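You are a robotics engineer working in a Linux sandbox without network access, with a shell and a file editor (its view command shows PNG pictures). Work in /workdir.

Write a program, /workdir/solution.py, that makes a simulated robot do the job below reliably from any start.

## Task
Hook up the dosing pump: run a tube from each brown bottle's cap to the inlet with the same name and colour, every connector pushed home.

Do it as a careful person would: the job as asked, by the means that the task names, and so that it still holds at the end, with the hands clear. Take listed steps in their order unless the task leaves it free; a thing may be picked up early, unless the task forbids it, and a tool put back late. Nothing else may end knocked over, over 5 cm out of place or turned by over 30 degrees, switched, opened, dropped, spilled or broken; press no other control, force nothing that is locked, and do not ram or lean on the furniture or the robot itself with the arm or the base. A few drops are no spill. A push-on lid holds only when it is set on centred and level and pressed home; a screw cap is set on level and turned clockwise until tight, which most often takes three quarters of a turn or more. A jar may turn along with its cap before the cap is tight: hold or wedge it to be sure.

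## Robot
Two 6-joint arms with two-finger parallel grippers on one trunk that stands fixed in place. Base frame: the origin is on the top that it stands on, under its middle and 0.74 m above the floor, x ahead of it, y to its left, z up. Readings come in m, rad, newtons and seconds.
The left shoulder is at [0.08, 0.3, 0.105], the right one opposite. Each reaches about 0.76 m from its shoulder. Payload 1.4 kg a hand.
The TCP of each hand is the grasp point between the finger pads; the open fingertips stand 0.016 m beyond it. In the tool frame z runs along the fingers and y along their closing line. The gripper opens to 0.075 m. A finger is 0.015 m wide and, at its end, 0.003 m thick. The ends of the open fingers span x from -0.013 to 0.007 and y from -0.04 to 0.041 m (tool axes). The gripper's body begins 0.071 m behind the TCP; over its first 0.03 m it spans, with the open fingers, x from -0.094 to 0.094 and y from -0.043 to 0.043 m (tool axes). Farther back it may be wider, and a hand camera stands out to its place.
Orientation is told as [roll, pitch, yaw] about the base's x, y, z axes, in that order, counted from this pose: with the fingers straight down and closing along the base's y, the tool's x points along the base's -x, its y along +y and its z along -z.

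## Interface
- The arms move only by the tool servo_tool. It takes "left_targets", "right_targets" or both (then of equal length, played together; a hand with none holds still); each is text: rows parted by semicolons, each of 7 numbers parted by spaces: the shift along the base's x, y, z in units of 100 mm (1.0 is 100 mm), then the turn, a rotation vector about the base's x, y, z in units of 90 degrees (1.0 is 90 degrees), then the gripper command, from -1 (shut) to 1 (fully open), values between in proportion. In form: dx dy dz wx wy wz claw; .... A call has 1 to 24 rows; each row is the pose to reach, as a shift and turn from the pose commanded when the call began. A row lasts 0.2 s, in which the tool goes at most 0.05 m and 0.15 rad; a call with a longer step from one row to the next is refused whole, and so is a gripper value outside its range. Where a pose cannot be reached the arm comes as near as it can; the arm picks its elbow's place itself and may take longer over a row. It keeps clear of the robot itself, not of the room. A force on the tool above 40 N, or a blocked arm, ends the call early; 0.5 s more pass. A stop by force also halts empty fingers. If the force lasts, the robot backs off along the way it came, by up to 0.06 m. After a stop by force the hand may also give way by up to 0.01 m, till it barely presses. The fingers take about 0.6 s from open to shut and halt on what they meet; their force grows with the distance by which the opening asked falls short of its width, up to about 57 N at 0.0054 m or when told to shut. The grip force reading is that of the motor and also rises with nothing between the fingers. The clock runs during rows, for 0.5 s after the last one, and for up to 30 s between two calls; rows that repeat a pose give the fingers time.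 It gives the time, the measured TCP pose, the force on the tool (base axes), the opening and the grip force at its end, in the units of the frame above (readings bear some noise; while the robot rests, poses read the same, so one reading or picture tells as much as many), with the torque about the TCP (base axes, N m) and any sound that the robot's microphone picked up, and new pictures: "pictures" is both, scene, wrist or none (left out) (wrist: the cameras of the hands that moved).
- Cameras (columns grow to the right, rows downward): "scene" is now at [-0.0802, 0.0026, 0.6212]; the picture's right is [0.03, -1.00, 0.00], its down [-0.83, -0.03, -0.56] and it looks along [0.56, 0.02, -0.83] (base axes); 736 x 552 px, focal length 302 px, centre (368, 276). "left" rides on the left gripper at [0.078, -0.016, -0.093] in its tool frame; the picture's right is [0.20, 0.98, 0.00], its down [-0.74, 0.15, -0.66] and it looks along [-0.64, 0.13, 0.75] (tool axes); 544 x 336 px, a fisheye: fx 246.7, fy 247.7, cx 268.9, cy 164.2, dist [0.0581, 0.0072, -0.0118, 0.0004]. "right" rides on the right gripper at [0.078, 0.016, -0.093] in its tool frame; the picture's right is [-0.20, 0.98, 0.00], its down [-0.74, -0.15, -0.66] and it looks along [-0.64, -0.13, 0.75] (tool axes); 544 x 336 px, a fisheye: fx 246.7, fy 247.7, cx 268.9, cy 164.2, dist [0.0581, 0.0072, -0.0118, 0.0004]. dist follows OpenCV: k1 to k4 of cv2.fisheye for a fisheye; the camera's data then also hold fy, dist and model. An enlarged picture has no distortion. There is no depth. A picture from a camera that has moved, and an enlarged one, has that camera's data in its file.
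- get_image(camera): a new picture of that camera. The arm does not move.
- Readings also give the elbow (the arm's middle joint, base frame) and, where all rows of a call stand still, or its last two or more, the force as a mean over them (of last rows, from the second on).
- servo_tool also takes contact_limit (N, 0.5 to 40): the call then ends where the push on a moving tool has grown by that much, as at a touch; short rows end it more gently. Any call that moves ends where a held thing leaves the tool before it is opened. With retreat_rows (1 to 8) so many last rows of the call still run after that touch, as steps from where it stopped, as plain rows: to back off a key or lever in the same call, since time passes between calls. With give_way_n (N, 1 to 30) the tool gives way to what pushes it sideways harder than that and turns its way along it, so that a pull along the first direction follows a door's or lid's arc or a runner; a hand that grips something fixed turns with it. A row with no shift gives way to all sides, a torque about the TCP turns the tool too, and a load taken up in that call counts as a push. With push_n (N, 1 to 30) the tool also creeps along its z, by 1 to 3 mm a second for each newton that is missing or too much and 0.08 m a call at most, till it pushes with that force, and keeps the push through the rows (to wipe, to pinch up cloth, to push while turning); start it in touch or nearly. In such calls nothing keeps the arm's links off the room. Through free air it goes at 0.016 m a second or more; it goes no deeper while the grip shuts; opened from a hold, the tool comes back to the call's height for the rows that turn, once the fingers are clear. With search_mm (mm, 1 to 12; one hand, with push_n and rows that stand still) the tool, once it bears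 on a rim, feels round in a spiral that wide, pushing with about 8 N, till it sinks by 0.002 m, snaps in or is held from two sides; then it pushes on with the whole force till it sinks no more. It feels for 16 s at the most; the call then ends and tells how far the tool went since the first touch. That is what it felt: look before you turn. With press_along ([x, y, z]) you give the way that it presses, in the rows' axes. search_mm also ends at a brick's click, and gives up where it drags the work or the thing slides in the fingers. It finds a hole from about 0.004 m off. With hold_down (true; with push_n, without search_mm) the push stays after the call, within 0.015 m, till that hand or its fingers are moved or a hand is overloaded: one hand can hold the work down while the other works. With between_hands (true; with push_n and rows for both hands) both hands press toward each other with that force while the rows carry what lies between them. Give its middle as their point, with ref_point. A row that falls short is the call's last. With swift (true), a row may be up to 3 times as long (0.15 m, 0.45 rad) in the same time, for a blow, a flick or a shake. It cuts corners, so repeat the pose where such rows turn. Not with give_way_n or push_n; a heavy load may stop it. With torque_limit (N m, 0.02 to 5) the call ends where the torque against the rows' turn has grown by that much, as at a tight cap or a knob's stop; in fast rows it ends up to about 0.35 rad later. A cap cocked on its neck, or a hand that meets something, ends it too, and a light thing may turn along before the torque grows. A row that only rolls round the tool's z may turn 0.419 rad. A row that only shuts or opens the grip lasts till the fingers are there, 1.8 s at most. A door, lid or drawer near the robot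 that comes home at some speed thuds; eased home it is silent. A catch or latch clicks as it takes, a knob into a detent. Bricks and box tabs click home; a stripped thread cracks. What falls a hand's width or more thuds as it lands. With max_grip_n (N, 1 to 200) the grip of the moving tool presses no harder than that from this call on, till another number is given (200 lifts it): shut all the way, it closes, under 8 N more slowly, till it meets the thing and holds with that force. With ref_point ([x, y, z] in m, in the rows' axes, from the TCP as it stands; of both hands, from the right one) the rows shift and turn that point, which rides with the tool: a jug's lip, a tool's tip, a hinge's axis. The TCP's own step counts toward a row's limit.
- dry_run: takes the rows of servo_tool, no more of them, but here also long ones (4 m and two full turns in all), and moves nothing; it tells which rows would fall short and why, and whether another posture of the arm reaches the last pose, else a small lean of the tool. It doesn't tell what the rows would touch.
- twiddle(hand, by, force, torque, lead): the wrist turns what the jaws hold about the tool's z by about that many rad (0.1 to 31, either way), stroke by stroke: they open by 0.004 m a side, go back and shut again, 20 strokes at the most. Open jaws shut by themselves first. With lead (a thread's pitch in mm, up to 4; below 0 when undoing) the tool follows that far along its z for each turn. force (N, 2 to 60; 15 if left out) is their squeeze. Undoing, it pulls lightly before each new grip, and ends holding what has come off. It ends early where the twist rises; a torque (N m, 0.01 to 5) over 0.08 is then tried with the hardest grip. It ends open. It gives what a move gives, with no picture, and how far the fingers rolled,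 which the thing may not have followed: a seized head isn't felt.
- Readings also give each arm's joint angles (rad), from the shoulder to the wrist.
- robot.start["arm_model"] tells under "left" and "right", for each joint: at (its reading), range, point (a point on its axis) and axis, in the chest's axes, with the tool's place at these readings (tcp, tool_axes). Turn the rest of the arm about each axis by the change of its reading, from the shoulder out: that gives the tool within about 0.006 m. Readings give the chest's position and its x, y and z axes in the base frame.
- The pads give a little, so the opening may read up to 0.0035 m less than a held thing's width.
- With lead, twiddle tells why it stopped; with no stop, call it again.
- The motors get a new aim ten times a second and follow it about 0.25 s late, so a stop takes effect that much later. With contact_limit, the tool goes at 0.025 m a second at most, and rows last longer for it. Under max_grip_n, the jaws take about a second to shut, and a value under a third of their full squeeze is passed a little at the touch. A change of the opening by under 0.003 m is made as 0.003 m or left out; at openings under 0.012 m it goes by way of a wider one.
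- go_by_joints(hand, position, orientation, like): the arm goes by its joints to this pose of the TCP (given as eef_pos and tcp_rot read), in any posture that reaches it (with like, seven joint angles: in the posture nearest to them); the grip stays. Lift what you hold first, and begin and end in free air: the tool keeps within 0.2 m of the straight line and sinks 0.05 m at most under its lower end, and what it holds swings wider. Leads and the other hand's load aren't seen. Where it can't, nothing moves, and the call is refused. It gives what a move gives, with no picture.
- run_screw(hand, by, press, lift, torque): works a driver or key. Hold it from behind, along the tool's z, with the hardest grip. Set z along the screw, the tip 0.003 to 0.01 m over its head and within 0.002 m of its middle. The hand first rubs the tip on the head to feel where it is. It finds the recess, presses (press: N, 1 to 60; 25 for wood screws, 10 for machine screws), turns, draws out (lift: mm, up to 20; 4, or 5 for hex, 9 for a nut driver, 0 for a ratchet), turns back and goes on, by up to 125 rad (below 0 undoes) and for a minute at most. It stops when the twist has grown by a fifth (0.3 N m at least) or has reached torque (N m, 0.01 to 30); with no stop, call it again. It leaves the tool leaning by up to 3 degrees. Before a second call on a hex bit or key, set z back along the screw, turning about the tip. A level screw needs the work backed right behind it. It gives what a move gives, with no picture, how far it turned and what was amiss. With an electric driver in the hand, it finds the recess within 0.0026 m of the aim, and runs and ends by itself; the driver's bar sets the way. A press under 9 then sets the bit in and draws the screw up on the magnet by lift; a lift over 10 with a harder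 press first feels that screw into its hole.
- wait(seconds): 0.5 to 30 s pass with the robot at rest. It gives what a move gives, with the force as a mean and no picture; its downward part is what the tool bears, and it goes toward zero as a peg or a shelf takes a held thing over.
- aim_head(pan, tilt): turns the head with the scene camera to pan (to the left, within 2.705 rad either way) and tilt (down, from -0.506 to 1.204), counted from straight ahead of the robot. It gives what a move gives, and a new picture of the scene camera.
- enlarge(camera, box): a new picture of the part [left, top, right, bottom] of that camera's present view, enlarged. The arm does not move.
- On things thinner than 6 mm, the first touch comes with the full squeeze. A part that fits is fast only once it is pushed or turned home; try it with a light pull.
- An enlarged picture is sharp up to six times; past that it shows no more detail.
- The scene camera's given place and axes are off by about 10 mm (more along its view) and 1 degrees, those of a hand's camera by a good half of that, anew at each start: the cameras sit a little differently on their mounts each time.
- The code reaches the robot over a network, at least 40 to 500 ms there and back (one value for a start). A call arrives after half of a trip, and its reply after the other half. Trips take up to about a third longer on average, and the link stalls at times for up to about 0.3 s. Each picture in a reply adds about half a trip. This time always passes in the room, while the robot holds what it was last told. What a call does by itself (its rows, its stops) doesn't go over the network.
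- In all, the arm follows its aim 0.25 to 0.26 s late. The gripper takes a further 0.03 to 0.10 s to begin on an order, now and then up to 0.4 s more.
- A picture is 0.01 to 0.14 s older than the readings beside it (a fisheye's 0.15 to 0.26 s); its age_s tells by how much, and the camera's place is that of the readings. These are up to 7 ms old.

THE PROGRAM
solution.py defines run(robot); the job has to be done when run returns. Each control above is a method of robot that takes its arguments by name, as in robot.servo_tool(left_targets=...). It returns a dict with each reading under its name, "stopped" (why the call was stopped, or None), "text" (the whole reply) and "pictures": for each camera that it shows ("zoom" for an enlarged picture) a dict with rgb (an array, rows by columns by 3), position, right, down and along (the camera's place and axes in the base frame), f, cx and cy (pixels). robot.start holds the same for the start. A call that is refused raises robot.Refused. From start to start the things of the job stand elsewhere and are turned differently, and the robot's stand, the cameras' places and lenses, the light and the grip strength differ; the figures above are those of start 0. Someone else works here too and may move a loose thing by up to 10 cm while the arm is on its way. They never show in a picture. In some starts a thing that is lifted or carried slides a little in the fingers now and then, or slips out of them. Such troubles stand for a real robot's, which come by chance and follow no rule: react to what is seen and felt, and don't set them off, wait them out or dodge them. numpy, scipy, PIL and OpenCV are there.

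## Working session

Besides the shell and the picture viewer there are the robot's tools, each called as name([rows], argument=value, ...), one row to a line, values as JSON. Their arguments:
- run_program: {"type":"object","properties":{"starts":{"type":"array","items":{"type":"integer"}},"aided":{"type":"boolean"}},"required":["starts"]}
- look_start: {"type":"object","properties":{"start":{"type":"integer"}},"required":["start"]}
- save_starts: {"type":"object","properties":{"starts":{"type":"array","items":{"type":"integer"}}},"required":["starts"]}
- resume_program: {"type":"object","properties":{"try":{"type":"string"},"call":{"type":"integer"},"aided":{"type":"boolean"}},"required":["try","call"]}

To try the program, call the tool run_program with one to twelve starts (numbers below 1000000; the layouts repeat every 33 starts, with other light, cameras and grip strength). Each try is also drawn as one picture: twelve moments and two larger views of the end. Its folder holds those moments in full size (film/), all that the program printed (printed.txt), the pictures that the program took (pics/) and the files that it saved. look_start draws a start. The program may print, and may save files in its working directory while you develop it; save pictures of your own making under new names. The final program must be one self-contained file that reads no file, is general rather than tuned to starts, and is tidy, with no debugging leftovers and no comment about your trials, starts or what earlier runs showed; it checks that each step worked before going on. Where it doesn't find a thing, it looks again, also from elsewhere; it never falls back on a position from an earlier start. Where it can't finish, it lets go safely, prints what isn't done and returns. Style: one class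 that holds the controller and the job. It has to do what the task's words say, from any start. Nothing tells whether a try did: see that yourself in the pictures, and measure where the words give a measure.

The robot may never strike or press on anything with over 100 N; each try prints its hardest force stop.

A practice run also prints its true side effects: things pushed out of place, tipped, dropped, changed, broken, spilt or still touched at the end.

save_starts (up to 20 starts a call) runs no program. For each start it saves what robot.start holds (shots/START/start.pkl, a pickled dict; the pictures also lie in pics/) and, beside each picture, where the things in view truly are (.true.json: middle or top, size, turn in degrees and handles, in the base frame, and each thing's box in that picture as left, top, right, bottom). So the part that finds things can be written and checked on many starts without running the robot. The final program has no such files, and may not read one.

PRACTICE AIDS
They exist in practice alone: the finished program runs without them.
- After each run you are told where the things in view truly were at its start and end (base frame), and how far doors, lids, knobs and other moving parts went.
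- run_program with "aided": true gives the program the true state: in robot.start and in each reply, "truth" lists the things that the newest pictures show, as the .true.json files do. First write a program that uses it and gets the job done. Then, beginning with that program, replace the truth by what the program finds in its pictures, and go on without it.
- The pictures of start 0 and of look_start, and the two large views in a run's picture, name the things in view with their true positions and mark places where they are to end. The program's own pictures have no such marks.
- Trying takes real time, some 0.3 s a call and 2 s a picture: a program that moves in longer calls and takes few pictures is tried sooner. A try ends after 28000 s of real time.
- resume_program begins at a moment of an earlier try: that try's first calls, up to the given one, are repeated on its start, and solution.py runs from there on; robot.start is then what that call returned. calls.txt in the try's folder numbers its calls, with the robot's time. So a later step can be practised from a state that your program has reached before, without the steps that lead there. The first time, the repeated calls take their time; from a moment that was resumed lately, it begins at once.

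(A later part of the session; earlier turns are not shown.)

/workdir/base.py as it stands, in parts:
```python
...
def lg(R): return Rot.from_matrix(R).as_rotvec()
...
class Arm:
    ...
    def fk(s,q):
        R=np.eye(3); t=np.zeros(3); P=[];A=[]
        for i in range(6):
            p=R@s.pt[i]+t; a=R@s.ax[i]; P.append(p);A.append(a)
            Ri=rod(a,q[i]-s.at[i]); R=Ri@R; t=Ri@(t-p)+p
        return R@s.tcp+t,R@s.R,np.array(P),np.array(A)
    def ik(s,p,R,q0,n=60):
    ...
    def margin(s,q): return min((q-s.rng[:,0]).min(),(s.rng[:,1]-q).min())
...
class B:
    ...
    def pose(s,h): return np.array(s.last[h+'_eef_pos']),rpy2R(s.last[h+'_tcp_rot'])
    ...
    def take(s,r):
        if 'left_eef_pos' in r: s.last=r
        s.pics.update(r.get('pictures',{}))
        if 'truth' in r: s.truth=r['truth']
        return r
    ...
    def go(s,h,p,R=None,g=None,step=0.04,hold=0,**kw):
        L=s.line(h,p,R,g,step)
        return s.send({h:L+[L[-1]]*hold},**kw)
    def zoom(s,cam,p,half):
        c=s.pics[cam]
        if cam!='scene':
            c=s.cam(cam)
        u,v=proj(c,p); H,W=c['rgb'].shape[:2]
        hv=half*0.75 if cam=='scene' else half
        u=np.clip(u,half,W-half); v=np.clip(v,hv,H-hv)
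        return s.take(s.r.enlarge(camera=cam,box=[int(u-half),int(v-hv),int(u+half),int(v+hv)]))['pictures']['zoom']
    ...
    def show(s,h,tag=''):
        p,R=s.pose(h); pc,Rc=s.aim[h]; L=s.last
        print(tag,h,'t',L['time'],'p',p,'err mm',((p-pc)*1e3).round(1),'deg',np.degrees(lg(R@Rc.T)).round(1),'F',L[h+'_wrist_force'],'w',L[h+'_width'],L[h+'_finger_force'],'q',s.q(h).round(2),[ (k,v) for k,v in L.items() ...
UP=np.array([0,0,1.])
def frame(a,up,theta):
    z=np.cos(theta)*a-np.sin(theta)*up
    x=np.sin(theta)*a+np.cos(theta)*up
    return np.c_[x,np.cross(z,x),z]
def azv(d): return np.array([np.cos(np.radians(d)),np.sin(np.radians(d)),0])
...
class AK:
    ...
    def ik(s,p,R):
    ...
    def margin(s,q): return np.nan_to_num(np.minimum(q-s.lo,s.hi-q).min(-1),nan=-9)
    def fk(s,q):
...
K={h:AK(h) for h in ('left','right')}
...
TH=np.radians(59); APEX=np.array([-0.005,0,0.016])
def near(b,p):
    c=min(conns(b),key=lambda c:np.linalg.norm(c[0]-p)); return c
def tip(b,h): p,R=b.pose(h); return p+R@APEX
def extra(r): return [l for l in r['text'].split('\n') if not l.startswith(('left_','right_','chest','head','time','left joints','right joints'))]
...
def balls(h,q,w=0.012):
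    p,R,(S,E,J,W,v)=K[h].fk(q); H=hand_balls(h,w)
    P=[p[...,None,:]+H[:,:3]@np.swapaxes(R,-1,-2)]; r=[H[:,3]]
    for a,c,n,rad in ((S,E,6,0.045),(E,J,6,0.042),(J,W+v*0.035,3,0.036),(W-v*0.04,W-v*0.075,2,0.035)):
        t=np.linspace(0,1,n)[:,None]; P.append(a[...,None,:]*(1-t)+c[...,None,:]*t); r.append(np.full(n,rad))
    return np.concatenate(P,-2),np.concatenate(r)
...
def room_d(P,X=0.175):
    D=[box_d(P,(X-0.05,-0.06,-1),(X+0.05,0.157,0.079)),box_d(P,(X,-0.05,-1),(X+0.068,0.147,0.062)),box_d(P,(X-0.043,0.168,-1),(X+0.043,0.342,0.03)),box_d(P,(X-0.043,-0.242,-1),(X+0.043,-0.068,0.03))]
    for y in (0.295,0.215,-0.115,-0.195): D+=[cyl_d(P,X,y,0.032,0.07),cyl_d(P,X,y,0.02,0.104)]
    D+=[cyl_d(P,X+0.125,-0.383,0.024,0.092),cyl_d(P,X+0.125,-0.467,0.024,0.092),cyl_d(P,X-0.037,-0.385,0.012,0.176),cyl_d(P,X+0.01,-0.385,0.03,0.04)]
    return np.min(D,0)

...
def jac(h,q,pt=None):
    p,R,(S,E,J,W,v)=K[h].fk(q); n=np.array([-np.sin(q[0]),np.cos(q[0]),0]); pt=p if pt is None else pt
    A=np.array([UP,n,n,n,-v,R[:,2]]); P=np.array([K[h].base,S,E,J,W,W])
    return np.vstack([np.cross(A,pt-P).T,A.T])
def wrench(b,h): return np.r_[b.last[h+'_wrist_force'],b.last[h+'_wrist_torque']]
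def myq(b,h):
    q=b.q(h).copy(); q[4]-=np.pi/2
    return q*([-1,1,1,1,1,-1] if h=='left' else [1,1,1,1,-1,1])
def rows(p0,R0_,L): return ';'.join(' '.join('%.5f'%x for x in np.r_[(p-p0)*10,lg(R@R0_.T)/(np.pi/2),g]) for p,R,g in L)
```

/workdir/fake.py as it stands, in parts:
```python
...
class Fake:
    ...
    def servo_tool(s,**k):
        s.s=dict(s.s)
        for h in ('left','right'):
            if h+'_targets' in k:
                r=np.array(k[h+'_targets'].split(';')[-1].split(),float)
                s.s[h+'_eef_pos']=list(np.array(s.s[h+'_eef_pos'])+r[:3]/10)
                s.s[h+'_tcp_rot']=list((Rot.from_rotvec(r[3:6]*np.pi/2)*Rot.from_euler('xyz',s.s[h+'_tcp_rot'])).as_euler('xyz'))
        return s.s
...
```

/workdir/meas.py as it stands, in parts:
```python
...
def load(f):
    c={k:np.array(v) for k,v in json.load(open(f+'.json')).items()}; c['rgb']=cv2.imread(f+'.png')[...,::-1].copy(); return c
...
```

View /workdir/v/a.png

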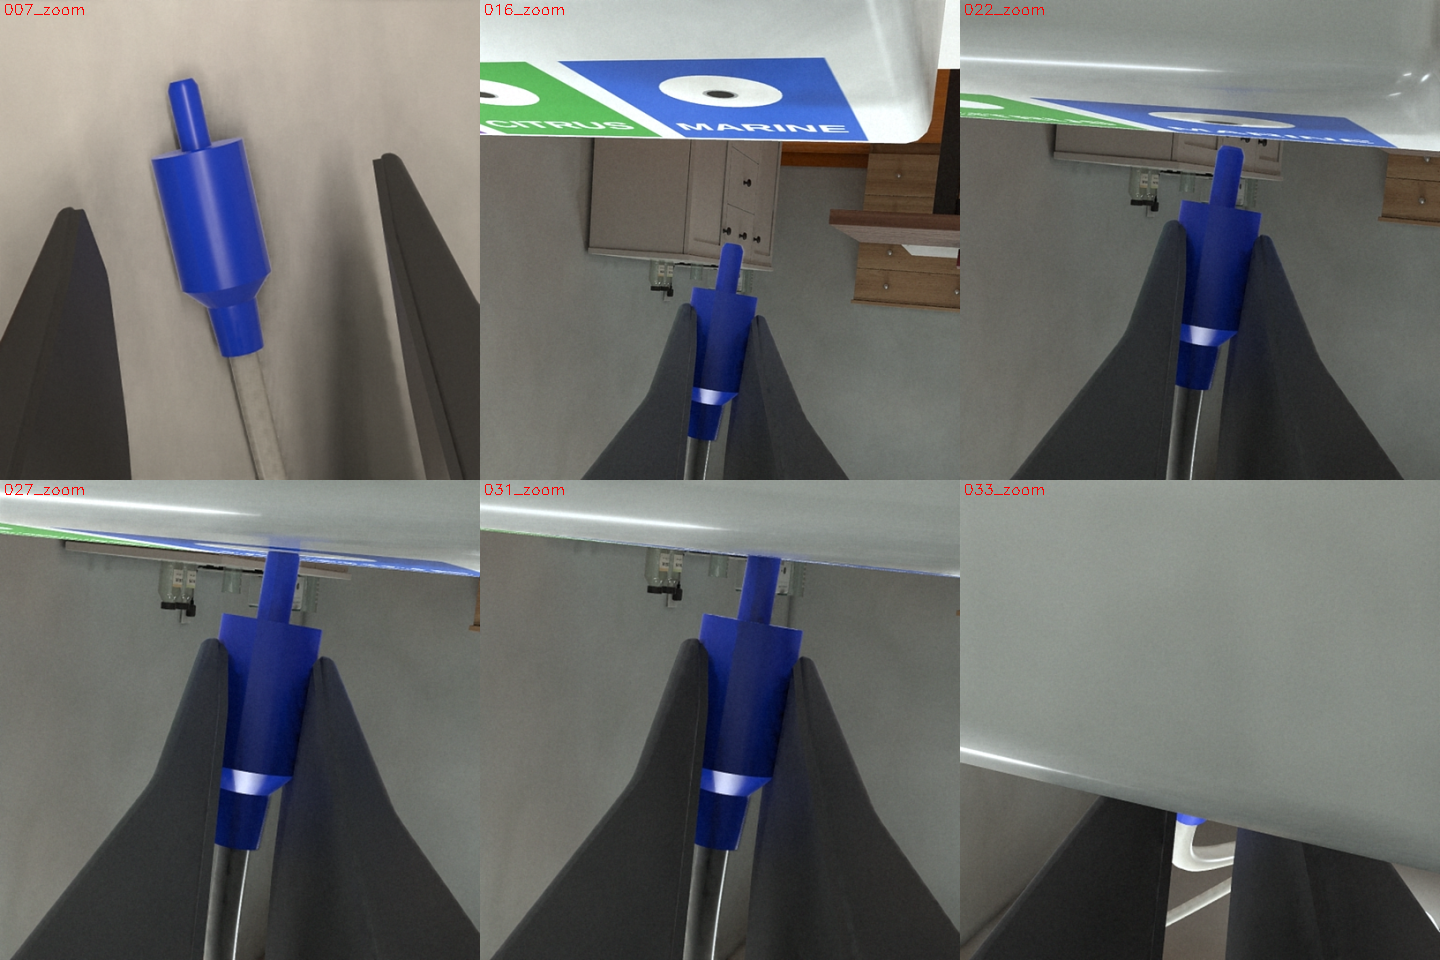

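View /workdir/v/b.png

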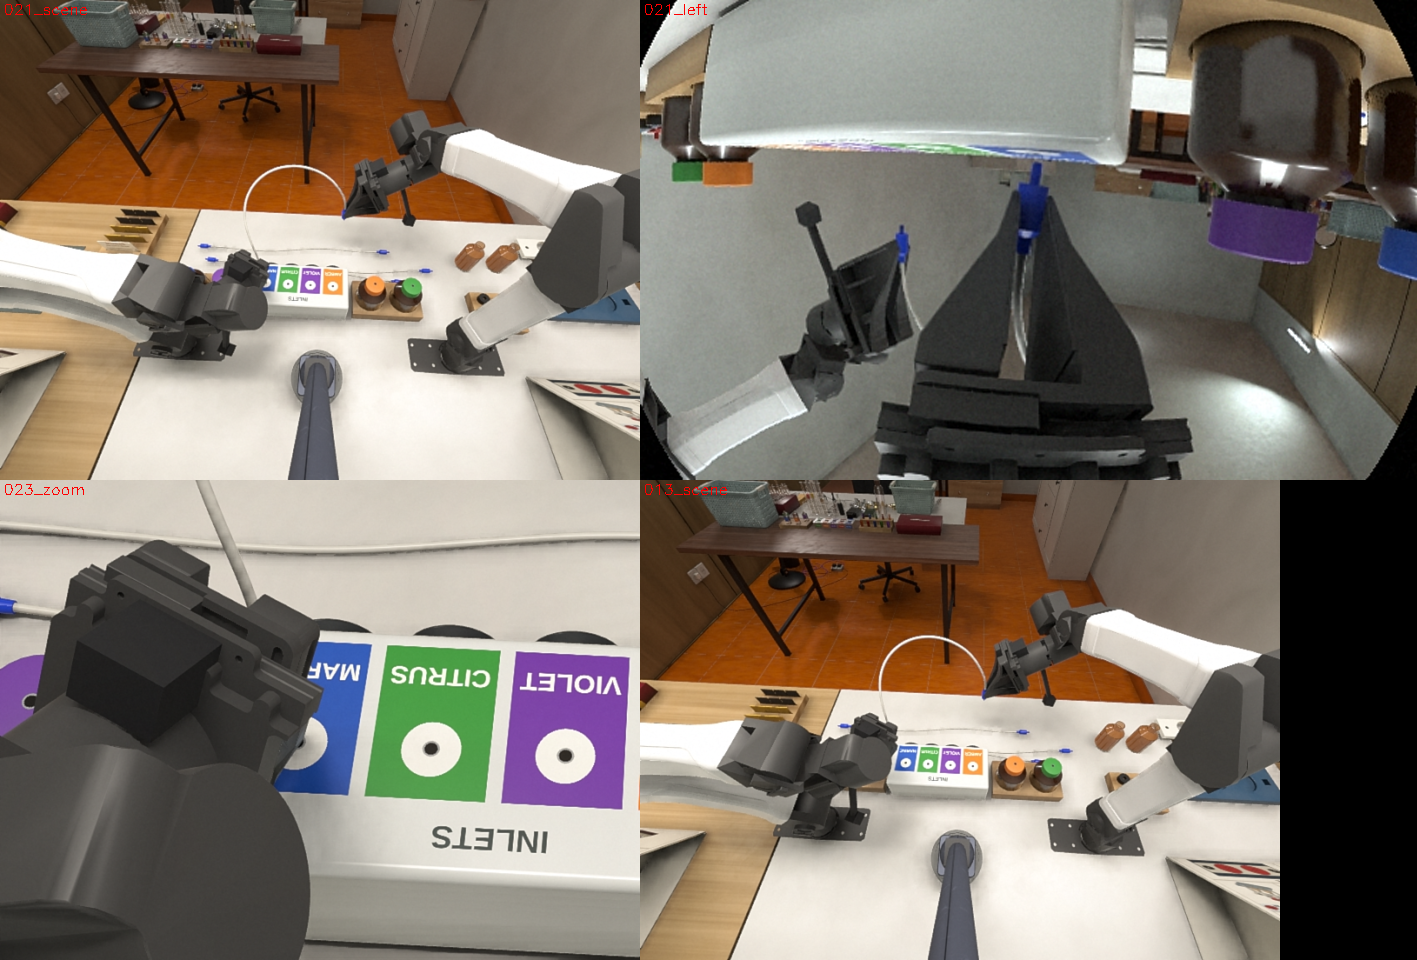

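```bash
cd /workdir; cat >> base.py <<'EOF'
KJ=np.array([78,78,75,9,9,5.])
def tau(b,h):
    q=K[h].ik(*b.pose(h)); return -jac(h,q).T@wrench(b,h)
def shove(b,h,p,R,f,tipv,n=3,hold=2,g=None,**kw):
    """aim so that the hand rests at (p,R) while its tip presses with f"""
    q=K[h].ik(*b.pose(h)); qc=q+tau(b,h)/KJ
    qd=K[h].ik(p,R); qn=qd+jac(h,qd,p+R@tipv)[:3].T@f/KJ
    g=b.claw[h] if g is None else g
    n=max(n,int(np.abs(qn-qc).max()/0.06)+1)
    p0,Ra,_=K[h].fk(qc); L=[K[h].fk(qc+(qn-qc)*t)[:2]+(g,) for t in list(np.arange(1,n+1)/n)+[1]*hold]
    r=b.take(b.r.servo_tool(**{h+'_targets':rows(p0,Ra,L)},**kw)); b.cmd[h]=b.pose(h); b.aim[h]=(p,R)
    if r['stopped']: print('STOP',r['stopped'][:100])
    return r
EOF
cat > e6.py <<'EOF'
def run(robot):
    b=B(robot); h='left'
    a=np.array([np.sin(TH),0,np.cos(TH)]); tipv=APEX+a*0.021
    b.take(robot.get_image(camera='scene')); print(near(b,tip(b,h)), wrench(b,h))
    p,R=b.pose(h); p0=p.copy()
    for i,F in enumerate((0,0,2,4,7,10,13,16,19,22,25,28)):
        pn,Rn=b.pose(h); z=(pn+Rn@tipv-R@tipv)[2]
        p=np.array([p0[0],p0[1],z-(0.003 if F==0 else 0.0)])
        r=shove(b,h,p,R,-UP*F,tipv,pictures='scene'); b.show(h,'F%d'%F); print('   ',wrench(b,h)[3:],extra(r),near(b,tip(b,h)))
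        if i in(3,7,11): b.zoom(h,b.pose(h)[0]+b.pose(h)[1]@[0.0,0,0.008],50)
    for F in (14,0):
        pn,Rn=b.pose(h)
        r=shove(b,h,pn,Rn,-UP*F,tipv,pictures='scene'); b.show(h,'F%d'%F); print('   ',extra(r),near(b,tip(b,h)))
    b.zoom(h,b.pose(h)[0]+b.pose(h)[1]@[0.0,0,0.008],50)
EOF
cat base.py e6.py > solution.py
```

```text
(no output)
```

resume_program(try="runs/013_start0", call=20, aided=true)

```text
start 0: the program crashed; ended at 31 s after 5 calls; force stops 0; side effects: feed tube a is still touched; feed tube b is still touched; picture: runs/015_start0/film.png
truly, at the start (base frame, m): feed tube middle [0.398, 0.099, 0.003]; tube connector middle [0.41, -0.148, 0.006], turned 3.0 degrees; tube connector middle [0.387, 0.345, 0.006], turned -177.0 degrees; feed tube middle [0.255, -0.028, 0.004]; tube connector middle [0.269, -0.275, 0.006], turned 2.0 degrees; tube connector middle [0.227, 0.217, 0.006], turned -170.0 degrees; feed tube middle [0.317, 0.08, 0.003]; tube connector middle [0.321, -0.167, 0.006], turned 1.0 degrees; tube connector middle [0.312, 0.327, 0.006], turned -179.0 degrees; feed tube middle [0.251, 0.049, 0.003]; tube connector middle [0.232, -0.197, 0.006], turned -5.0 degrees; tube connector middle [0.271, 0.295, 0.006], turned 176.0 degrees; catch bottle middle [0.3, -0.383, 0.046], turned 90.0 degrees; catch bottle middle [0.3, -0.467, 0.046], turned 90.0 degrees; marine feed bottle middle [0.175, 0.295, 0.055], turned 90.0 degrees; black divider middle [0.395, 0.525, 0.03], turned 90.0 degrees
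truly, at the end (base frame, m): feed tube middle [0.265, 0.076, 0.235]; tube connector middle [0.316, -0.045, 0.161], turned 31.0 degrees; tube connector middle [0.174, 0.124, 0.095], turned -91.0 degrees; feed tube middle [0.255, -0.028, 0.004]; tube connector middle [0.269, -0.275, 0.006], turned 2.0 degrees; tube connector middle [0.227, 0.217, 0.006], turned -170.0 degrees; feed tube middle [0.317, 0.08, 0.003]; tube connector middle [0.321, -0.167, 0.006], turned 1.0 degrees; tube connector middle [0.312, 0.327, 0.006], turned -179.0 degrees; feed tube middle [0.251, 0.049, 0.003]; tube connector middle [0.232, -0.197, 0.006], turned -5.0 degrees; tube connector middle [0.271, 0.295, 0.006], turned 176.0 degrees; dosing pump middle [0.184, 0.049, 0.039], turned 90.0 degrees; violet feed bottle middle [0.175, 0.215, 0.055], turned 90.0 degrees; marine feed bottle middle [0.175, 0.295, 0.055], turned 90.0 degrees; amber feed bottle middle [0.175, -0.115, 0.055], turned 90.0 degrees
(array([0.176, 0.125, 0.099]), -90.0, 5) [-0.5   0.1   0.3   0.02  0.05  0.01]
F0 left t 26.2 p [0.1449 0.1112 0.1126] err mm [-2.3 -2.   1.5] deg [-0.2 -0.  -0.1] F [0.1, -0.3, 0.5] w 0.0104 57.1 q [ 1.74 -0.65  2.5   0.89  2.55  1.1 ] []
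    [ 0.   -0.02  0.01] [] (array([0.174, 0.123, 0.098]), -90.0, 5)
F0 left t 27.9 p [0.1482 0.1109 0.1144] err mm [ 1.  -2.3  4.8] deg [-1.2 -0.3  0.3] F [-0.4, -0.3, 0.1] w 0.0104 56.9 q [ 1.73 -0.66  2.51  0.87  2.55  1.08] []
    [-0.03  0.01  0.01] [] (array([0.176, 0.122, 0.099]), -90.0, 4)
F2 left t 29.6 p [0.1451 0.1119 0.1101] err mm [-2.1 -1.3 -4.5] deg [-0.2  0.9 -0.3] F [0.2, 0.3, 0.2] w 0.0104 56.6 q [ 1.73 -0.66  2.51  0.87  2.52  1.08] []
    [-0.04 -0.04  0.01] [] (array([0.174, 0.124, 0.095]), -91.0, 4)
F4 left t 31.4 p [0.1444 0.1115 0.109 ] err mm [-2.8 -1.7 -0.9] deg [-0.3  1.3 -0.3] F [-1.5, -0.5, 5.7] w 0.0104 57.6 q [ 1.72 -0.66  2.52  0.87  2.52  1.08] []
    [ 0.01 -0.06 -0.03] [] (array([0.174, 0.124, 0.095]), -91.0, 4)
Traceback (most recent call last):
  File "solution.py", line 255, in run
    if i in(3,7,11): b.zoom(h,b.pose(h)[0]+b.pose(h)[1]@[0.0,0,0.008],50)
                     ~~~~~~^^^^^^^^^^^^^^^^^^^^^^^^^^^^^^^^^^^^^^^^^^^^^^
  File "solution.py", line 88, in zoom
    c=s.pics[cam]
      ~~~~~~^^^^^
KeyError: 'left'
```

```bash
cd /workdir; python3 - <<'EOF'
s=open('base.py').read()
s=s.replace("""        c=s.pics[cam]
        if cam!='scene':""","""        if cam not in s.pics: s.take(s.r.get_image(camera=cam))
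        c=s.pics[cam]
        if cam!='scene':""")
open('base.py','w').write(s)
EOF
cat > e7.py <<'EOF'
def run(robot):
    b=B(robot); h='left'; out=[]
    qc=K[h].ik(*b.pose(h))
    def to(qn,hold=0,tag=''):
        nonlocal qc
        p0,Ra,_=K[h].fk(qc); L=[K[h].fk(qn)[:2]+(-1,)]*(1+hold)
        r=b.take(robot.servo_tool(**{h+'_targets':rows(p0,Ra,L)})); qc=qn
        out.append(dict(tag=tag,qc=list(qc),q=list(K[h].ik(*b.pose(h))),qr=list(myq(b,h)),tau=list(tau(b,h))))
    q1=qc.copy()
    for j in range(6):
        st=0.003 if j<3 else 0.008
        for k in [1,2,3,4,5,4,3,2,1,0,-1,-2,-3,-4,-5,-4,-3,-2,-1,0]:
            d=np.zeros(6); d[j]=k*st; to(q1+d,tag=j)
    for i in range(3):
        b.take(robot.wait(seconds=5)); print(b.pose(h)[0],wrench(b,h),b.last[h+'_joint angles'])
    json.dump(out,open('id.json','w'))
EOF
cat base.py e7.py > solution.py
```

```text
(no output)
```

resume_program(try="runs/013_start0", call=11, aided=true)

```text
start 0: the program ran to its end; ended at 137 s after 123 calls; force stops 0; side effects: feed tube a is still touched; feed tube b is still touched; picture: runs/016_start0/film.png
truly, at the start (base frame, m): feed tube middle [0.398, 0.099, 0.003]; tube connector middle [0.41, -0.148, 0.006], turned 3.0 degrees; tube connector middle [0.387, 0.345, 0.006], turned -177.0 degrees; feed tube middle [0.255, -0.028, 0.004]; tube connector middle [0.269, -0.275, 0.006], turned 2.0 degrees; tube connector middle [0.227, 0.217, 0.006], turned -170.0 degrees; feed tube middle [0.317, 0.08, 0.003]; tube connector middle [0.321, -0.167, 0.006], turned 1.0 degrees; tube connector middle [0.312, 0.327, 0.006], turned -179.0 degrees; feed tube middle [0.251, 0.049, 0.003]; tube connector middle [0.232, -0.197, 0.006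], turned -5.0 degrees; tube connector middle [0.271, 0.295, 0.006], turned 176.0 degrees; catch bottle middle [0.3, -0.383, 0.046], turned 90.0 degrees; catch bottle middle [0.3, -0.467, 0.046], turned 90.0 degrees; marine feed bottle middle [0.175, 0.295, 0.055], turned 90.0 degrees; black divider middle [0.395, 0.525, 0.03], turned 90.0 degrees
truly, at the end (base frame, m): feed tube middle [0.277, 0.079, 0.257]; tube connector middle [0.316, -0.042, 0.163], turned 31.0 degrees; tube connector middle [0.189, 0.142, 0.133], turned -91.0 degrees; feed tube middle [0.255, -0.028, 0.004]; tube connector middle [0.269, -0.275, 0.006], turned 2.0 degrees; tube connector middle [0.227, 0.217, 0.006], turned -170.0 degrees; feed tube middle [0.317, 0.08, 0.003]; tube connector middle [0.321, -0.167, 0.006], turned 1.0 degrees; tube connector middle [0.312, 0.327, 0.006], turned -179.0 degrees; feed tube middle [0.251, 0.049, 0.003]; tube connector middle [0.232, -0.197, 0.006], turned -5.0 degrees; tube connector middle [0.271, 0.295, 0.006], turned 176.0 degrees; violet feed bottle middle [0.175, 0.215, 0.055], turned 90.0 degrees; dosing pump middle [0.184, 0.049, 0.039], turned 90.0 degrees; marine feed bottle middle [0.175, 0.295, 0.055], turned 90.0 degrees; amber feed bottle middle [0.175, -0.115, 0.055], turned 90.0 degrees
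[0.1624 0.1315 0.1471] [-0.1  -0.3  -0.3  -0.01 -0.01 -0.01] [1.634, -0.782, 0.0, 2.426, 0.97, 2.508, 0.944]
[0.1624 0.1315 0.1473] [-0.1   0.1   0.2   0.05 -0.01 -0.02] [1.634, -0.782, 0.0, 2.426, 0.97, 2.508, 0.944]
[0.1624 0.1314 0.1474] [-0.3  -0.2  -0.3  -0.01 -0.03 -0.01] [1.634, -0.782, 0.0, 2.426, 0.97, 2.508, 0.944]
```

```bash
cd /workdir; cat > p1.py <<'EOF'
import json,numpy as np,sys
np.set_printoptions(precision=1,suppress=True,linewidth=200)
d=json.load(open(sys.argv[1]))
for j in range(6):
    e=[x for x in d if x['tag']==j]
    qc=np.array([x['qc'] for x in e]); q=np.array([x['qr'] for x in e]); t=np.array([x['tau'] for x in e]); qi=np.array([x['q'] for x in e])
    print('J',j+1); print(' cmd',((qc[:,j]-qc[-1,j])*1e3)); print(' got',((q[:,j]-qc[-1,j])*1e3)); print(' ik ',((qi[:,j]-qc[-1,j])*1e3)); print(' tau',(t[:,j]*100).round(0)); print(' others ptp',np.ptp(q,axis=0)*1e3)
EOF
python3 p1.py runs/016_start0/id.json
```

```text
J 1
 cmd [  3.   6.   9.  12.  15.  12.   9.   6.   3.   0.  -3.  -6.  -9. -12. -15. -12.  -9.  -6.  -3.   0.]
 got [  5.1   0.1   7.1   7.1   7.1   7.1   9.1   2.1   0.1   0.1   0.1  -2.9 -13.9 -13.9 -15.9 -15.9  -9.9  -8.9  -6.9  -6.9]
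 ik  [  3.8  -0.2   7.1   8.5   7.5   7.5   7.5   3.   -1.2  -0.9   1.7  -4.6 -12.7 -13.4 -15.3 -15.3 -11.4  -8.2  -8.   -8. ]
 tau [ 13.   5.  10. -12. -17. -14.  12.   6. -15.  11.  -4. -20.   4. -16.  -0. -15.   1. -11.  18.  25.]
 others ptp [25. 14.  2. 13.  5. 22.]
J 2
 cmd [  3.   6.   9.  12.  15.  12.   9.   6.   3.   0.  -3.  -6.  -9. -12. -15. -12.  -9.  -6.  -3.   0.]
 got [-12.2  -3.2  -3.2   3.8   3.8   3.8   3.8  -3.2 -14.2 -12.2 -17.2 -16.2 -21.2 -21.2 -26.2 -26.2 -19.2 -23.2 -19.2 -19.2]
 ik  [-11.8  -3.3  -3.3   1.3   1.3   0.8   3.6  -2.2 -13.3 -11.2 -17.4 -16.3 -21.1 -21.1 -24.  -24.  -19.4 -24.3 -18.5 -17.9]
 tau [ -1.   7.   4.  -1. -11.   1.   0. -19.   5.   4.  -3.   6.  -1.   2.   9.   3.   9.   4.  -1. -13.]
 others ptp [ 9. 30.  0. 10.  5. 14.]
J 3
 cmd [  3.   6.   9.  12.  15.  12.   9.   6.   3.   0.  -3.  -6.  -9. -12. -15. -12.  -9.  -6.  -3.   0.]
 got [ 0.6  2.6  7.6 12.6 10.6 10.6 12.6 12.6 10.6 10.6 10.6  9.6  5.6  3.6 -2.4 -2.4 -2.4 -2.4 -4.4 -2.4]
 ik  [ 2.4  2.2  7.9 11.6 12.2 11.9 11.5 12.7 11.3 10.8 10.7  9.8  5.8  4.5 -2.1 -2.5 -2.8 -3.4 -4.4 -3.5]
 tau [  7.  14.  36. -21. -22. -15. -38.  -4. -40. -64. -43. -41. -27. -33.  -4. -39.   9. -11. -18. -34.]
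 others ptp [20. 14. 17. 12.  9. 28.]
J 4
 cmd [  8.  16.  24.  32.  40.  32.  24.  16.   8.   0.  -8. -16. -24. -32. -40. -32. -24. -16.  -8.   0.]
 got [  0.2   9.2   7.2  13.2  28.2  27.2  27.2  18.2   4.2   0.2  -6.8 -16.8 -21.8 -30.8 -35.8 -37.8 -35.8 -30.8 -18.8 -14.8]
 ik  [ -1.9  10.9   9.2  15.2  31.4  28.1  25.1  19.6   4.2   1.2  -6.2 -18.2 -23.2 -30.8 -38.1 -38.6 -37.6 -30.3 -17.4 -16.7]
 tau [ -2.  21.  17.  11.  13. -17.  -7.   7.   7. -20.  -8. -13. -18.   6.   6.   6.   2.  10.   6. -11.]
 others ptp [12.  9.  1. 66.  7. 19.]
J 5
 cmd [  8.  16.  24.  32.  40.  32.  24.  16.   8.   0.  -8. -16. -24. -32. -40. -32. -24. -16.  -8.   0.]
 got [  9.6  21.6  21.6  35.6  45.6  45.6  38.6  35.6  30.6  18.6  12.6   7.6   2.6 -13.4 -23.4 -25.4 -22.4 -22.4  -8.4  -6.4]
 ik  [ 10.5  18.8  22.1  34.6  46.5  46.   37.7  35.8  30.3  17.4  12.    6.9   3.1 -16.7 -23.  -24.2 -20.9 -21.7  -9.6  -6.9]
 tau [ 12.   5.  -2.  -2.   5.  -1.   1.  -5. -10.  10.  -5.   3.   9.  18.   3.  -5.   8.  10.  -2.  -9.]
 others ptp [19. 14.  5. 14. 71. 29.]
J 6
 cmd [  8.  16.  24.  32.  40.  32.  24.  16.   8.   0.  -8. -16. -24. -32. -40. -32. -24. -16.  -8.   0.]
 got [ 33.7  31.7  37.7  54.7  49.7  58.7  58.7  40.7  28.7  28.7  28.7  23.7  -1.3  -4.3 -16.3 -15.3 -20.3  -2.3   9.7   9.7]
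 ik  [ 38.2  33.2  38.3  54.9  51.7  57.7  61.2  41.2  28.9  26.8  26.7  23.9   2.2   0.1 -14.9 -15.8 -18.2  -4.    9.7   8.2]
 tau [ 3.  3.  1.  4.  2. -3.  2. -1. -1. -1. -0. -3. -0.  2. -1.  6. -2.  1.  4.  3.]
 others ptp [12. 13.  2.  9. 18. 79.]
```

```bash
cd /workdir; cat > p2.py <<'EOF'
exec(open('base.py').read())
import sys
np.set_printoptions(precision=1,suppress=True,linewidth=200)
d=json.load(open(sys.argv[1]))
qc=np.array([x['qc'] for x in d]); q=np.array([x['q'] for x in d]); qr=np.array([x['qr'] for x in d])
pc,Rc,_=K['left'].fk(qc); p,R,_=K['left'].fk(q)
e=np.c_[(p-pc)*1e3,np.array([lg(a@b.T) for a,b in zip(R,Rc)])*1e3]
for i in list(range(0,20))+list(range(100,120)): print(e[i],(qr[i]-qc[i])*1e3)
print(e.std(0),((qr-qc)*1e3).std(0))
print(np.diff(e,axis=0).std(0),np.diff((qr-qc)*1e3,axis=0).std(0))
EOF
python3 p2.py runs/016_start0/id.json
```

```text
[ 0.7 -0.6  2.  -1.  -7.2 -6.6] [ 2.1 -7.2  0.6 -9.8  0.6 19.7]
[ -0.4  -0.8   2.5  -6.9  -6.8 -12. ] [ -5.9 -12.2   0.6  -7.8   2.6  16.7]
[  0.4  -0.3   3.5  -7.2  -9.9 -15.3] [ -1.9 -17.2   0.6 -13.8   2.6  26.7]
[ -0.1  -0.5   1.7   1.4  -8.3 -16.3] [-4.9 -9.2  0.6 -7.8  0.6 23.7]
[ -0.6  -0.8   1.7   2.4  -8.7 -17.6] [-7.9 -9.2  0.6 -7.8  0.6 23.7]
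[ -0.1  -0.5   1.7   2.4  -8.7 -14.6] [-4.9 -9.2  0.6 -7.8  0.6 23.7]
[  0.4  -0.2   1.7   2.3  -8.7 -11.6] [ 0.1 -9.2  0.6 -7.8  0.6 23.7]
[ -0.1   0.4   2.3  -3.8  -6.  -12.7] [ -3.9 -12.2   0.6  -4.8   2.6  16.7]
[-0.1  0.1  1.6  0.8 -5.8 -7.9] [-2.9 -7.2  0.6 -2.8  2.6 12.7]
[ 0.6  0.6  1.9 -1.  -7.2 -5.6] [ 0.1 -9.2  0.6 -2.8  2.6 12.7]
[  1.7   0.3   3.   -0.8 -12.8 -11.3] [  3.1 -14.2   0.6 -13.8   4.6  31.7]
[  1.1   0.    1.9   0.5 -10.1  -7.3] [ 3.1 -9.2  0.6 -7.8  2.6 23.7]
[ 0.   0.2  1.1  1.2 -6.1 -7. ] [-4.9 -3.2 -1.4 -0.8  4.6  9.7]
[ 0.5  0.5  1.1  2.1 -6.5 -3.3] [-1.9 -3.2 -1.4 -0.8  4.6  9.7]
[ 0.9  0.8  2.2  1.7 -9.7 -6.6] [-0.9 -9.2  0.6 -2.8  5.6 16.7]
[ 0.4  0.5  2.3  1.7 -9.7 -9.6] [-3.9 -9.2 -1.4 -2.8  5.6 16.7]
[ 0.6  0.6  1.9  3.1 -9.2 -5.9] [-0.9 -9.2  0.6 -0.8  4.6 16.7]
[  0.9   1.5   2.3   4.6 -13.2 -12.7] [ -2.9 -12.2   0.6  -0.8   5.6  23.7]
[  0.5   1.1   1.9   6.  -12.7 -12. ] [-3.9 -9.2  0.6 -0.8  5.6 21.7]
[ -0.    0.8   1.8   6.  -12.7 -15. ] [-6.9 -9.2  0.6 -0.8  5.6 21.7]
[  0.7  -0.2   1.6  -0.   -1.2 -11.9] [  5.1 -10.2   0.6 -11.8  -6.4  25.7]
[ 0.7 -0.5  2.3 -6.5 -7.2 -6.8] [  0.1 -10.2   0.6  -9.8   4.6  15.7]
[ 0.5 -0.9  2.1 -6.8 -6.2 -6.3] [-1.9 -9.2  0.6 -9.8  4.6 13.7]
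[ 1.1 -0.4  2.6 -4.8 -9.9 -8.1] [  2.1 -10.2   0.6 -13.8   4.6  22.7]
[ 0.6 -0.8  1.8 -3.8 -7.6 -4.8] [-2.9 -3.2  0.6 -7.8  5.6  9.7]
[  1.7  -0.2   3.3  -3.5 -12.8  -6.8] [  2.1 -12.2   0.6 -11.8   5.6  26.7]
[  1.9   0.2   3.4   1.8 -15.1 -12.6] [  2.1 -12.2   0.6 -11.8   5.6  34.7]
[  0.9  -0.3   2.4   0.4 -11.7 -11.1] [  0.1  -9.2   0.6 -11.8   4.6  24.7]
[  0.6  -0.5   2.3  -1.6 -10.4 -10.6] [-2.9 -7.2  0.6 -9.8  5.6 20.7]
[  1.3   0.1   2.6   3.4 -14.8 -10.6] [ 0.1 -9.2  0.6 -9.8  5.6 28.7]
[  1.4   0.5   2.6   9.7 -17.6 -14.7] [ 0.1 -9.2  0.6 -9.8  5.6 36.7]
[  1.7   0.6   3.1   6.3 -18.1 -16.1] [  0.1 -16.2   0.6 -11.8   5.6  39.7]
[  0.6  -0.1   2.2   1.5 -11.8 -13.4] [-2.9 -9.2  0.6 -6.8  5.6 22.7]
[  1.4   0.4   2.7   1.4 -14.1 -12.8] [  0.1 -12.2   0.6  -9.8   5.6  27.7]
[  1.4   0.3   2.7  -0.7 -11.6  -8.2] [  2.1 -12.2   0.6  -7.8   5.6  23.7]
[  0.9  -0.3   2.6  -6.3 -10.1  -6.3] [  0.1 -10.2   2.6  -9.8   5.6  16.7]
[ 0.3 -0.8  1.9 -7.9 -8.  -3.5] [-4.9 -7.2  0.6 -4.8  9.6  3.7]
[  0.7  -0.3   3.2  -9.3 -13.6  -6.5] [ -6.9 -12.2   0.6  -6.8  11.6  13.7]
[  1.    0.4   3.1  -6.  -12.7  -7.1] [ -1.9 -14.2   2.6  -7.8   7.6  17.7]
[ 0.7 -0.3  1.7 -4.5 -8.9 -2.9] [-1.9 -7.2  0.6 -6.8  7.6  9.7]
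[0.7 1.  1.3 6.3 4.1 3.2] [4.3 3.5 3.6 4.5 5.3 7.3]
[0.5 0.5 0.7 4.1 2.6 2.3] [3.4 3.8 1.4 3.5 2.8 6. ]
```

```bash
cd /workdir; cat >> base.py <<'EOF'
class Push:
    def __init__(s,b,h,tipv):
        s.b,s.h,s.tipv=b,h,tipv; s.qc=K[h].ik(*b.pose(h))+tau(b,h)/KJ*(np.linalg.norm(wrench(b,h)[:3])>2)
    def to(s,p,R,f,n=2,hold=1,g=-1,**kw):
        b,h=s.b,s.h; qd=K[h].ik(p,R); qn=qd+jac(h,qd,p+R@s.tipv)[:3].T@f/KJ; qc=s.qc
        n=max(n,int(np.abs(qn-qc).max()/0.06)+1)
        p0,Ra,_=K[h].fk(qc); L=[K[h].fk(qc+(qn-qc)*t)[:2]+(g,) for t in list(np.arange(1,n+1)/n)+[1]*hold]
        r=b.take(b.r.servo_tool(**{h+'_targets':rows(p0,Ra,L)},**kw)); b.cmd[h]=b.pose(h); b.aim[h]=(p,R); s.qc=qn
        if r['stopped']: print('STOP',r['stopped'][:100])
        return r
def brief(b,h,tipv,tag=''):
    p,R=b.pose(h); c,yaw,tilt=near(b,tip(b,h))
    print(tag,'tip',((p+R@tipv)*1e3).round(1),'rot',np.degrees(lg(R@b.aim[h][1].T)).round(1),'F',b.last[h+'_wrist_force'],'true',(c*1e3).round(),tilt,extra(b.last))
EOF
cat > e6.py <<'EOF'
def run(robot):
    b=B(robot); h='left'
    a=np.array([np.sin(TH),0,np.cos(TH)]); tipv=APEX+a*0.021
    b.take(robot.get_image(camera='scene')); brief(b,h,tipv)
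    b.go(h,b.cmd[h][0]-UP*0.003,pictures='scene'); brief(b,h,tipv)
    R=b.pose(h)[1]
    r=b.go(h,b.cmd[h][0],hold=4,push_n=9,search_mm=4,press_along=[0,0,-1],pictures='both'); brief(b,h,tipv,'search'); print(r['text'][-600:])
    b.zoom(h,b.pose(h)[0]+b.pose(h)[1]@[0.0,0,0.008],50)
    P=Push(b,h,tipv)
    for i,F in enumerate((8,11,14,17,20,23,26,29,15,0)):
        pn,Rn=b.pose(h); p=pn+Rn@tipv-R@tipv
        r=P.to(p,R,-UP*F,pictures='scene'); brief(b,h,tipv,'F%d'%F)
        if i in(3,7,9): b.zoom(h,b.pose(h)[0]+b.pose(h)[1]@[0.0,0,0.008],50)
EOF
cat base.py e6.py > solution.py
```

```text
(no output)
```

resume_program(try="runs/013_start0", call=20, aided=true)

```text
start 0: the program ran to its end; ended at 48 s after 17 calls; force stops 0; side effects: feed tube a is still touched; feed tube b is still touched; picture: runs/017_start0/film.png
truly, at the start (base frame, m): feed tube middle [0.398, 0.099, 0.003]; tube connector middle [0.41, -0.148, 0.006], turned 3.0 degrees; tube connector middle [0.387, 0.345, 0.006], turned -177.0 degrees; feed tube middle [0.255, -0.028, 0.004]; tube connector middle [0.269, -0.275, 0.006], turned 2.0 degrees; tube connector middle [0.227, 0.217, 0.006], turned -170.0 degrees; feed tube middle [0.317, 0.08, 0.003]; tube connector middle [0.321, -0.167, 0.006], turned 1.0 degrees; tube connector middle [0.312, 0.327, 0.006], turned -179.0 degrees; feed tube middle [0.251, 0.049, 0.003]; tube connector middle [0.232, -0.197, 0.006], turned -5.0 degrees; tube connector middle [0.271, 0.295, 0.006], turned 176.0 degrees; catch bottle middle [0.3, -0.383, 0.046], turned 90.0 degrees; catch bottle middle [0.3, -0.467, 0.046], turned 90.0 degrees; marine feed bottle middle [0.175, 0.295, 0.055], turned 90.0 degrees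; black divider middle [0.395, 0.525, 0.03], turned 90.0 degrees
truly, at the end (base frame, m): feed tube middle [0.254, 0.068, 0.236]; tube connector middle [0.316, -0.044, 0.161], turned 31.0 degrees; tube connector middle [0.176, 0.122, 0.087], turned -93.0 degrees; feed tube middle [0.255, -0.028, 0.004]; tube connector middle [0.269, -0.275, 0.006], turned 2.0 degrees; tube connector middle [0.227, 0.217, 0.006], turned -170.0 degrees; feed tube middle [0.317, 0.08, 0.003]; tube connector middle [0.321, -0.167, 0.006], turned 1.0 degrees; tube connector middle [0.312, 0.327, 0.006], turned -179.0 degrees; feed tube middle [0.251, 0.049, 0.003]; tube connector middle [0.232, -0.197, 0.006], turned -5.0 degrees; tube connector middle [0.271, 0.295, 0.006], turned 176.0 degrees; dosing pump middle [0.184, 0.049, 0.039], turned 90.0 degrees; violet feed bottle middle [0.175, 0.215, 0.055], turned 90.0 degrees; marine feed bottle middle [0.175, 0.295, 0.055], turned 90.0 degrees; amber feed bottle middle [0.175, -0.115, 0.055], turned 90.0 degrees
 tip [162.1 106.8  88.9] rot [0. 0. 0.] F [-0.4, -0.5, 0.4] true [176. 125.  99.] 5 ['4.24 times; it has an f, cx and cy of its own']
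 tip [161.4 106.1  88.5] rot [-0.1  0.   0. ] F [-0.9, -0.9, 0.9] true [175. 124.  99.] 5 []
STOPPED stopped in row 5 (left hand): it sank and bears again, or is held from two sides; the comm
search tip [161.9 104.9  81.6] rot [-3.9 -3.5  2.5] F [-3.9, 2.3, 3.4] true [175. 124.  93.] 7 ['the left tool went since the first touch: [-0.0017, 0.0011, -0.0035]', 'stopped in row 5 (left hand): it sank and bears again, or is held from two sides; the commanded pose is now the measured one']
.78, 0.02, -0.64]
right_wrist_torque: [0.01, 0.01, -0.01]
right_width: 0.0104
right_finger_force: 56.8
right_joint angles: [0.429, 0.009, 0.0, 1.852, 0.838, 0.595, -1.065]
right_elbow: [0.08, -0.2909, 0.3689]
left joints allow a turn about the tool's z of: [0.873, -0.698]
the left tool went since the first touch: [-0.0017, 0.0011, -0.0035]
chest position: [0.0, -0.0001, 0.1049]
chest axes: [[1.0, 0.0, 0.0], [0.0, 1.0, 0.0], [0.0, 0.0, 1.0]]
head pan, tilt: [0.033, 0.974]
stopped in row 5 (left hand): it sank and bears again, or is held from two sides; the commanded pose is now the measured one
F8 tip [158.6 100.9  78.3] rot [-0.4  0.5 -0.3] F [4.2, -1.4, 3.6] true [176. 123.  92.] 5 []
F11 tip [157.4  99.8  75.4] rot [ 0.6  0.4 -0.6] F [6.5, -1.5, 8.4] true [176. 123.  91.] 6 []
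F14 tip [156.6  99.1  74.6] rot [ 0.7  0.3 -0.6] F [1.7, 0.7, 13.4] true [176. 123.  90.] 6 []
F17 tip [154.8  98.6  73.3] rot [ 0.9  0.6 -0.8] F [3.8, -1.3, 15.4] true [176. 123.  90.] 6 []
F20 tip [153.4  97.6  72.1] rot [ 0.9  0.9 -0.9] F [4.9, -1.8, 18.4] true [176. 123.  90.] 6 []
F23 tip [152.4  98.1  67.7] rot [ 0.9  1.4 -0.3] F [6.5, -1.3, 19.0] true [176. 123.  88.] 6 []
F26 tip [151.6  98.   65.6] rot [ 0.9  1.4 -0.2] F [7.9, -2.1, 23.0] true [176. 123.  87.] 6 ["left hand out of reach, approached as far as the arm can: row 2 (row 2: the arm would meet the robot's body; short by 0.008 m and 0.035 rad)", 'heard: snap']
F29 tip [151.6  98.   65.6] rot [ 0.9  1.4 -0.2] F [6.9, -1.1, 22.8] true [176. 123.  87.] 6 ["left hand out of reach, approached as far as the arm can: row 1 (row 1: the arm would meet the robot's body; short by 0.007 m and 0.035 rad)"]
F15 tip [157.8  99.   71.5] rot [ 1.4 -1.1  0. ] F [-1.0, 2.8, 16.2] true [176. 123.  87.] 7 []
F0 tip [166.5 104.8  79.3] rot [ 3.9 -3.3 -1.5] F [-7.7, 8.5, 6.5] true [176. 122.  87.] 10 []
```

```bash
cd /workdir; cat > p3.py <<'EOF'
exec(open('base.py').read())
a=np.array([np.sin(TH),0,np.cos(TH)]); tipv=APEX+a*0.021
q=K['left'].ik(np.array([0.147,0.112,0.11]),frame(-UP,azv(155),TH)); p,R,_=K['left'].fk(q); J=jac('left',q,p+R@tipv)[:3]
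D=np.array([[161.9,104.9,81.6,-3.9,2.3,3.4,175,124,93],[158.6,100.9,78.3,4.2,-1.4,3.6,176,123,92],[157.4,99.8,75.4,6.5,-1.5,8.4,176,123,91],[156.6,99.1,74.6,1.7,.7,13.4,176,123,90],[154.8,98.6,73.3,3.8,-1.3,15.4,176,123,90],[153.4,97.6,72.1,4.9,-1.8,18.4,176,123,90],[152.4,98.1,67.7,6.5,-1.3,19,176,123,88],[151.6,98,65.6,7.9,-2.1,23,176,123,87],[157.8,99,71.5,-1,2.8,16.2,176,123,87],[166.5,104.8,79.3,-7.7,8.5,6.5,176,122,87],[161.4,106.1,88.5,-.9,-.9,.9,175,124,99]])
d=D[:,:3]-D[:,6:]; t=-D[:,3:6]@J
print(t.round(2))
A=np.concatenate([np.c_[J*ti*1e3,np.eye(3)] for ti in t]); 
from scipy.optimize import lsq_linear
r=lsq_linear(A,d.ravel(),bounds=([0]*6+[-99]*3,[1]*6+[99]*3)); print(r.x, 1/r.x[:6], (A@r.x-d.ravel()).reshape(-1,3).round(1))
A2=np.c_[A[:,:6]@(1/KJ),A[:,6:]]; x=np.linalg.lstsq(A2,d.ravel(),rcond=None)[0]; print(x,(A2@x-d.ravel()).std())
EOF
python3 p3.py
cat > feas4.py <<'EOF'
exec(open('base.py').read())
import sys
def runs(l):
    o=[];
    for a in l:
        if o and a-o[-1][1]==10: o[-1][1]=a
        else: o.append([a,a])
    return ' '.join('%d..%d'%tuple(x) for x in o)
for X in (0.175,):
  S={'marine cap':(X,0.295,0.104),'violet cap':(X,0.215,0.104),'marine in':(X,0.124,0.078),'citrus in':(X,0.074,0.078),'violet in':(X,0.024,0.078),'amber in':(X,-0.026,0.078),'amber cap':(X,-0.115,0.104),'citrus cap':(X,-0.195,0.104)}
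  for thd in (59,45,35,25,15):
    th=np.radians(thd); a=np.array([np.sin(th),0,np.cos(th)]); tipv=np.array([-0.002,0,0.010])+a*0.017
    print('theta',thd)
    for n,p in S.items():
      o=[]
      for h in K:
        ok=[]
        for az in range(-180,180,10):
            R=frame(-UP,azv(az),th); p1=np.array(p)-UP*0.008-R@tipv
            q=K[h].ik(p1,R); q2=K[h].ik(p1+UP*0.05,R)
            if min(K[h].margin(q),K[h].margin(q2))<0.08: continue
            qc=q+jac(h,q,p1+R@tipv)[:3].T@(-UP*27)/KJ*1.3
            if K[h].margin(qc)<0.05: continue
            P,r=balls(h,q); far=np.linalg.norm(P-p,axis=-1)>0.04
            if (room_d(P,X)-r)[far].min()<0.003: continue
            ok.append(az)
        o.append(runs(ok))
      print('   %-11s L: %-35s R: %s'%(n,*o))
EOF
python3 feas4.py
```

```text
[[ 0.53  0.5   0.71 -0.13  0.14 -0.02]
 [-0.68  0.58  1.32  0.4  -1.05 -0.03]
 [-1.11  1.33  2.8   0.68 -1.97 -0.08]
 [-0.4   2.08  4.08  0.71 -1.88 -0.08]
 [-0.61  2.43  5.09  1.2  -2.39 -0.02]
 [-0.77  2.9   6.13  1.48 -2.9  -0.03]
 [-1.13  2.98  6.15  1.36 -3.24 -0.09]
 [-1.33  3.62  7.56  1.76 -3.91 -0.08]
 [-0.09  2.49  4.6   0.55 -1.85 -0.12]
 [ 0.64  0.88  0.45 -1.11  0.18 -0.25]
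 [ 0.27  0.16  0.52  0.28  0.06  0.07]]
[  0.0098   0.0035   0.       0.       0.0181   0.     -12.673  -21.2158 -10.4364] [1.0175e+02 2.8701e+02 1.1533e+24 1.9609e+25 5.5375e+01        inf] [[ 1.8 -1.5  1. ]
 [ 0.5 -0.3  0.7]
 [-1.8 -0.1  0.2]
 [ 0.6  1.4 -0.2]
 [ 0.6  1.4 -0.2]
 [ 0.2  2.  -0.4]
 [-0.4  1.   1.3]
 [-1.9  0.5  0.6]
 [ 0.1  1.8 -0.3]
 [-1.4 -3.2 -2.8]
 [ 1.6 -3.   0.1]]
[  0.0816 -16.1179 -24.0621 -11.301 ] 3.130266488798592
theta 59
   marine cap  L:                                     R: -140..-110
   violet cap  L:                                     R: -160..-110 -50..-40
   marine in   L: -180..-180 100..110 130..170        R: -170..-120 -40..-40
   citrus in   L: -180..-180 50..60 110..170          R: -180..-120 -40..-40
   violet in   L: -180..-180 40..40 120..170          R: -180..-110 -60..-40
   amber in    L: -180..-180 40..40 120..170          R: -180..-110 -60..-40
   amber cap   L: 40..50 110..170                     R: -170..-70
   citrus cap  L: 40..50 110..170                     R: -160..-160
theta 45
   marine cap  L:                                     R: -110..-90
   violet cap  L:                                     R: -150..-50
   marine in   L: -180..-170 60..70 100..170          R: -170..-40
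   citrus in   L: -180..-170 50..60 100..170          R: -180..-30
   violet in   L: -180..-170 40..170                  R: -180..-100 -60..-30
   amber in    L: -180..-180 30..170                  R: -180..-100 -70..-40 170..170
   amber cap   L: 40..170                             R: -180..-60
   citrus cap  L: 50..160                             R: -170..-160 -110..-100
theta 35
   marine cap  L:                                     R: 
   violet cap  L: -180..-180 110..110                 R: -140..-70
   marine in   L: -180..-170 50..170                  R: -170..-40
   citrus in   L: -180..-170 40..170                  R: -180..-30
   violet in   L: -180..-170 30..170                  R: -180..-30 170..170
   amber in    L: -180..-170 30..170                  R: -180..-30 170..170
   amber cap   L: 40..170                             R: -180..-60
   citrus cap  L: 60..150                             R: -180..-90
theta 25
   marine cap  L:                                     R: 
   violet cap  L: -180..-180 100..170                 R: 
   marine in   L: -180..-160 50..170                  R: -170..-40
   citrus in   L: -180..-160 30..170                  R: -180..-30
   violet in   L: -180..-160 30..170                  R: -180..-30 170..170
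   amber in    L: -180..-170 30..170                  R: -180..-30 160..170
   amber cap   L: 50..160                             R: -180..-60 170..170
   citrus cap  L:                                     R: -180..-90
theta 15
   marine cap  L:                                     R: 
   violet cap  L: 110..170                            R: 
   marine in   L: -180..-150 40..170                  R: -140..-70
   citrus in   L: -180..-150 30..170                  R: -170..-40
   violet in   L: -180..-160 20..170                  R: -180..-30 170..170
   amber in    L: -180..-170 30..170                  R: -180..-20 160..170
   amber cap   L:                                     R: -180..-60
   citrus cap  L:                                     R: -180..-100/workdir/p3.py:9: RuntimeWarning: overflow encountered in divide
  r=lsq_linear(A,d.ravel(),bounds=([0]*6+[-99]*3,[1]*6+[99]*3)); print(r.x, 1/r.x[:6], (A@r.x-d.ravel()).reshape(-1,3).round(1))
```

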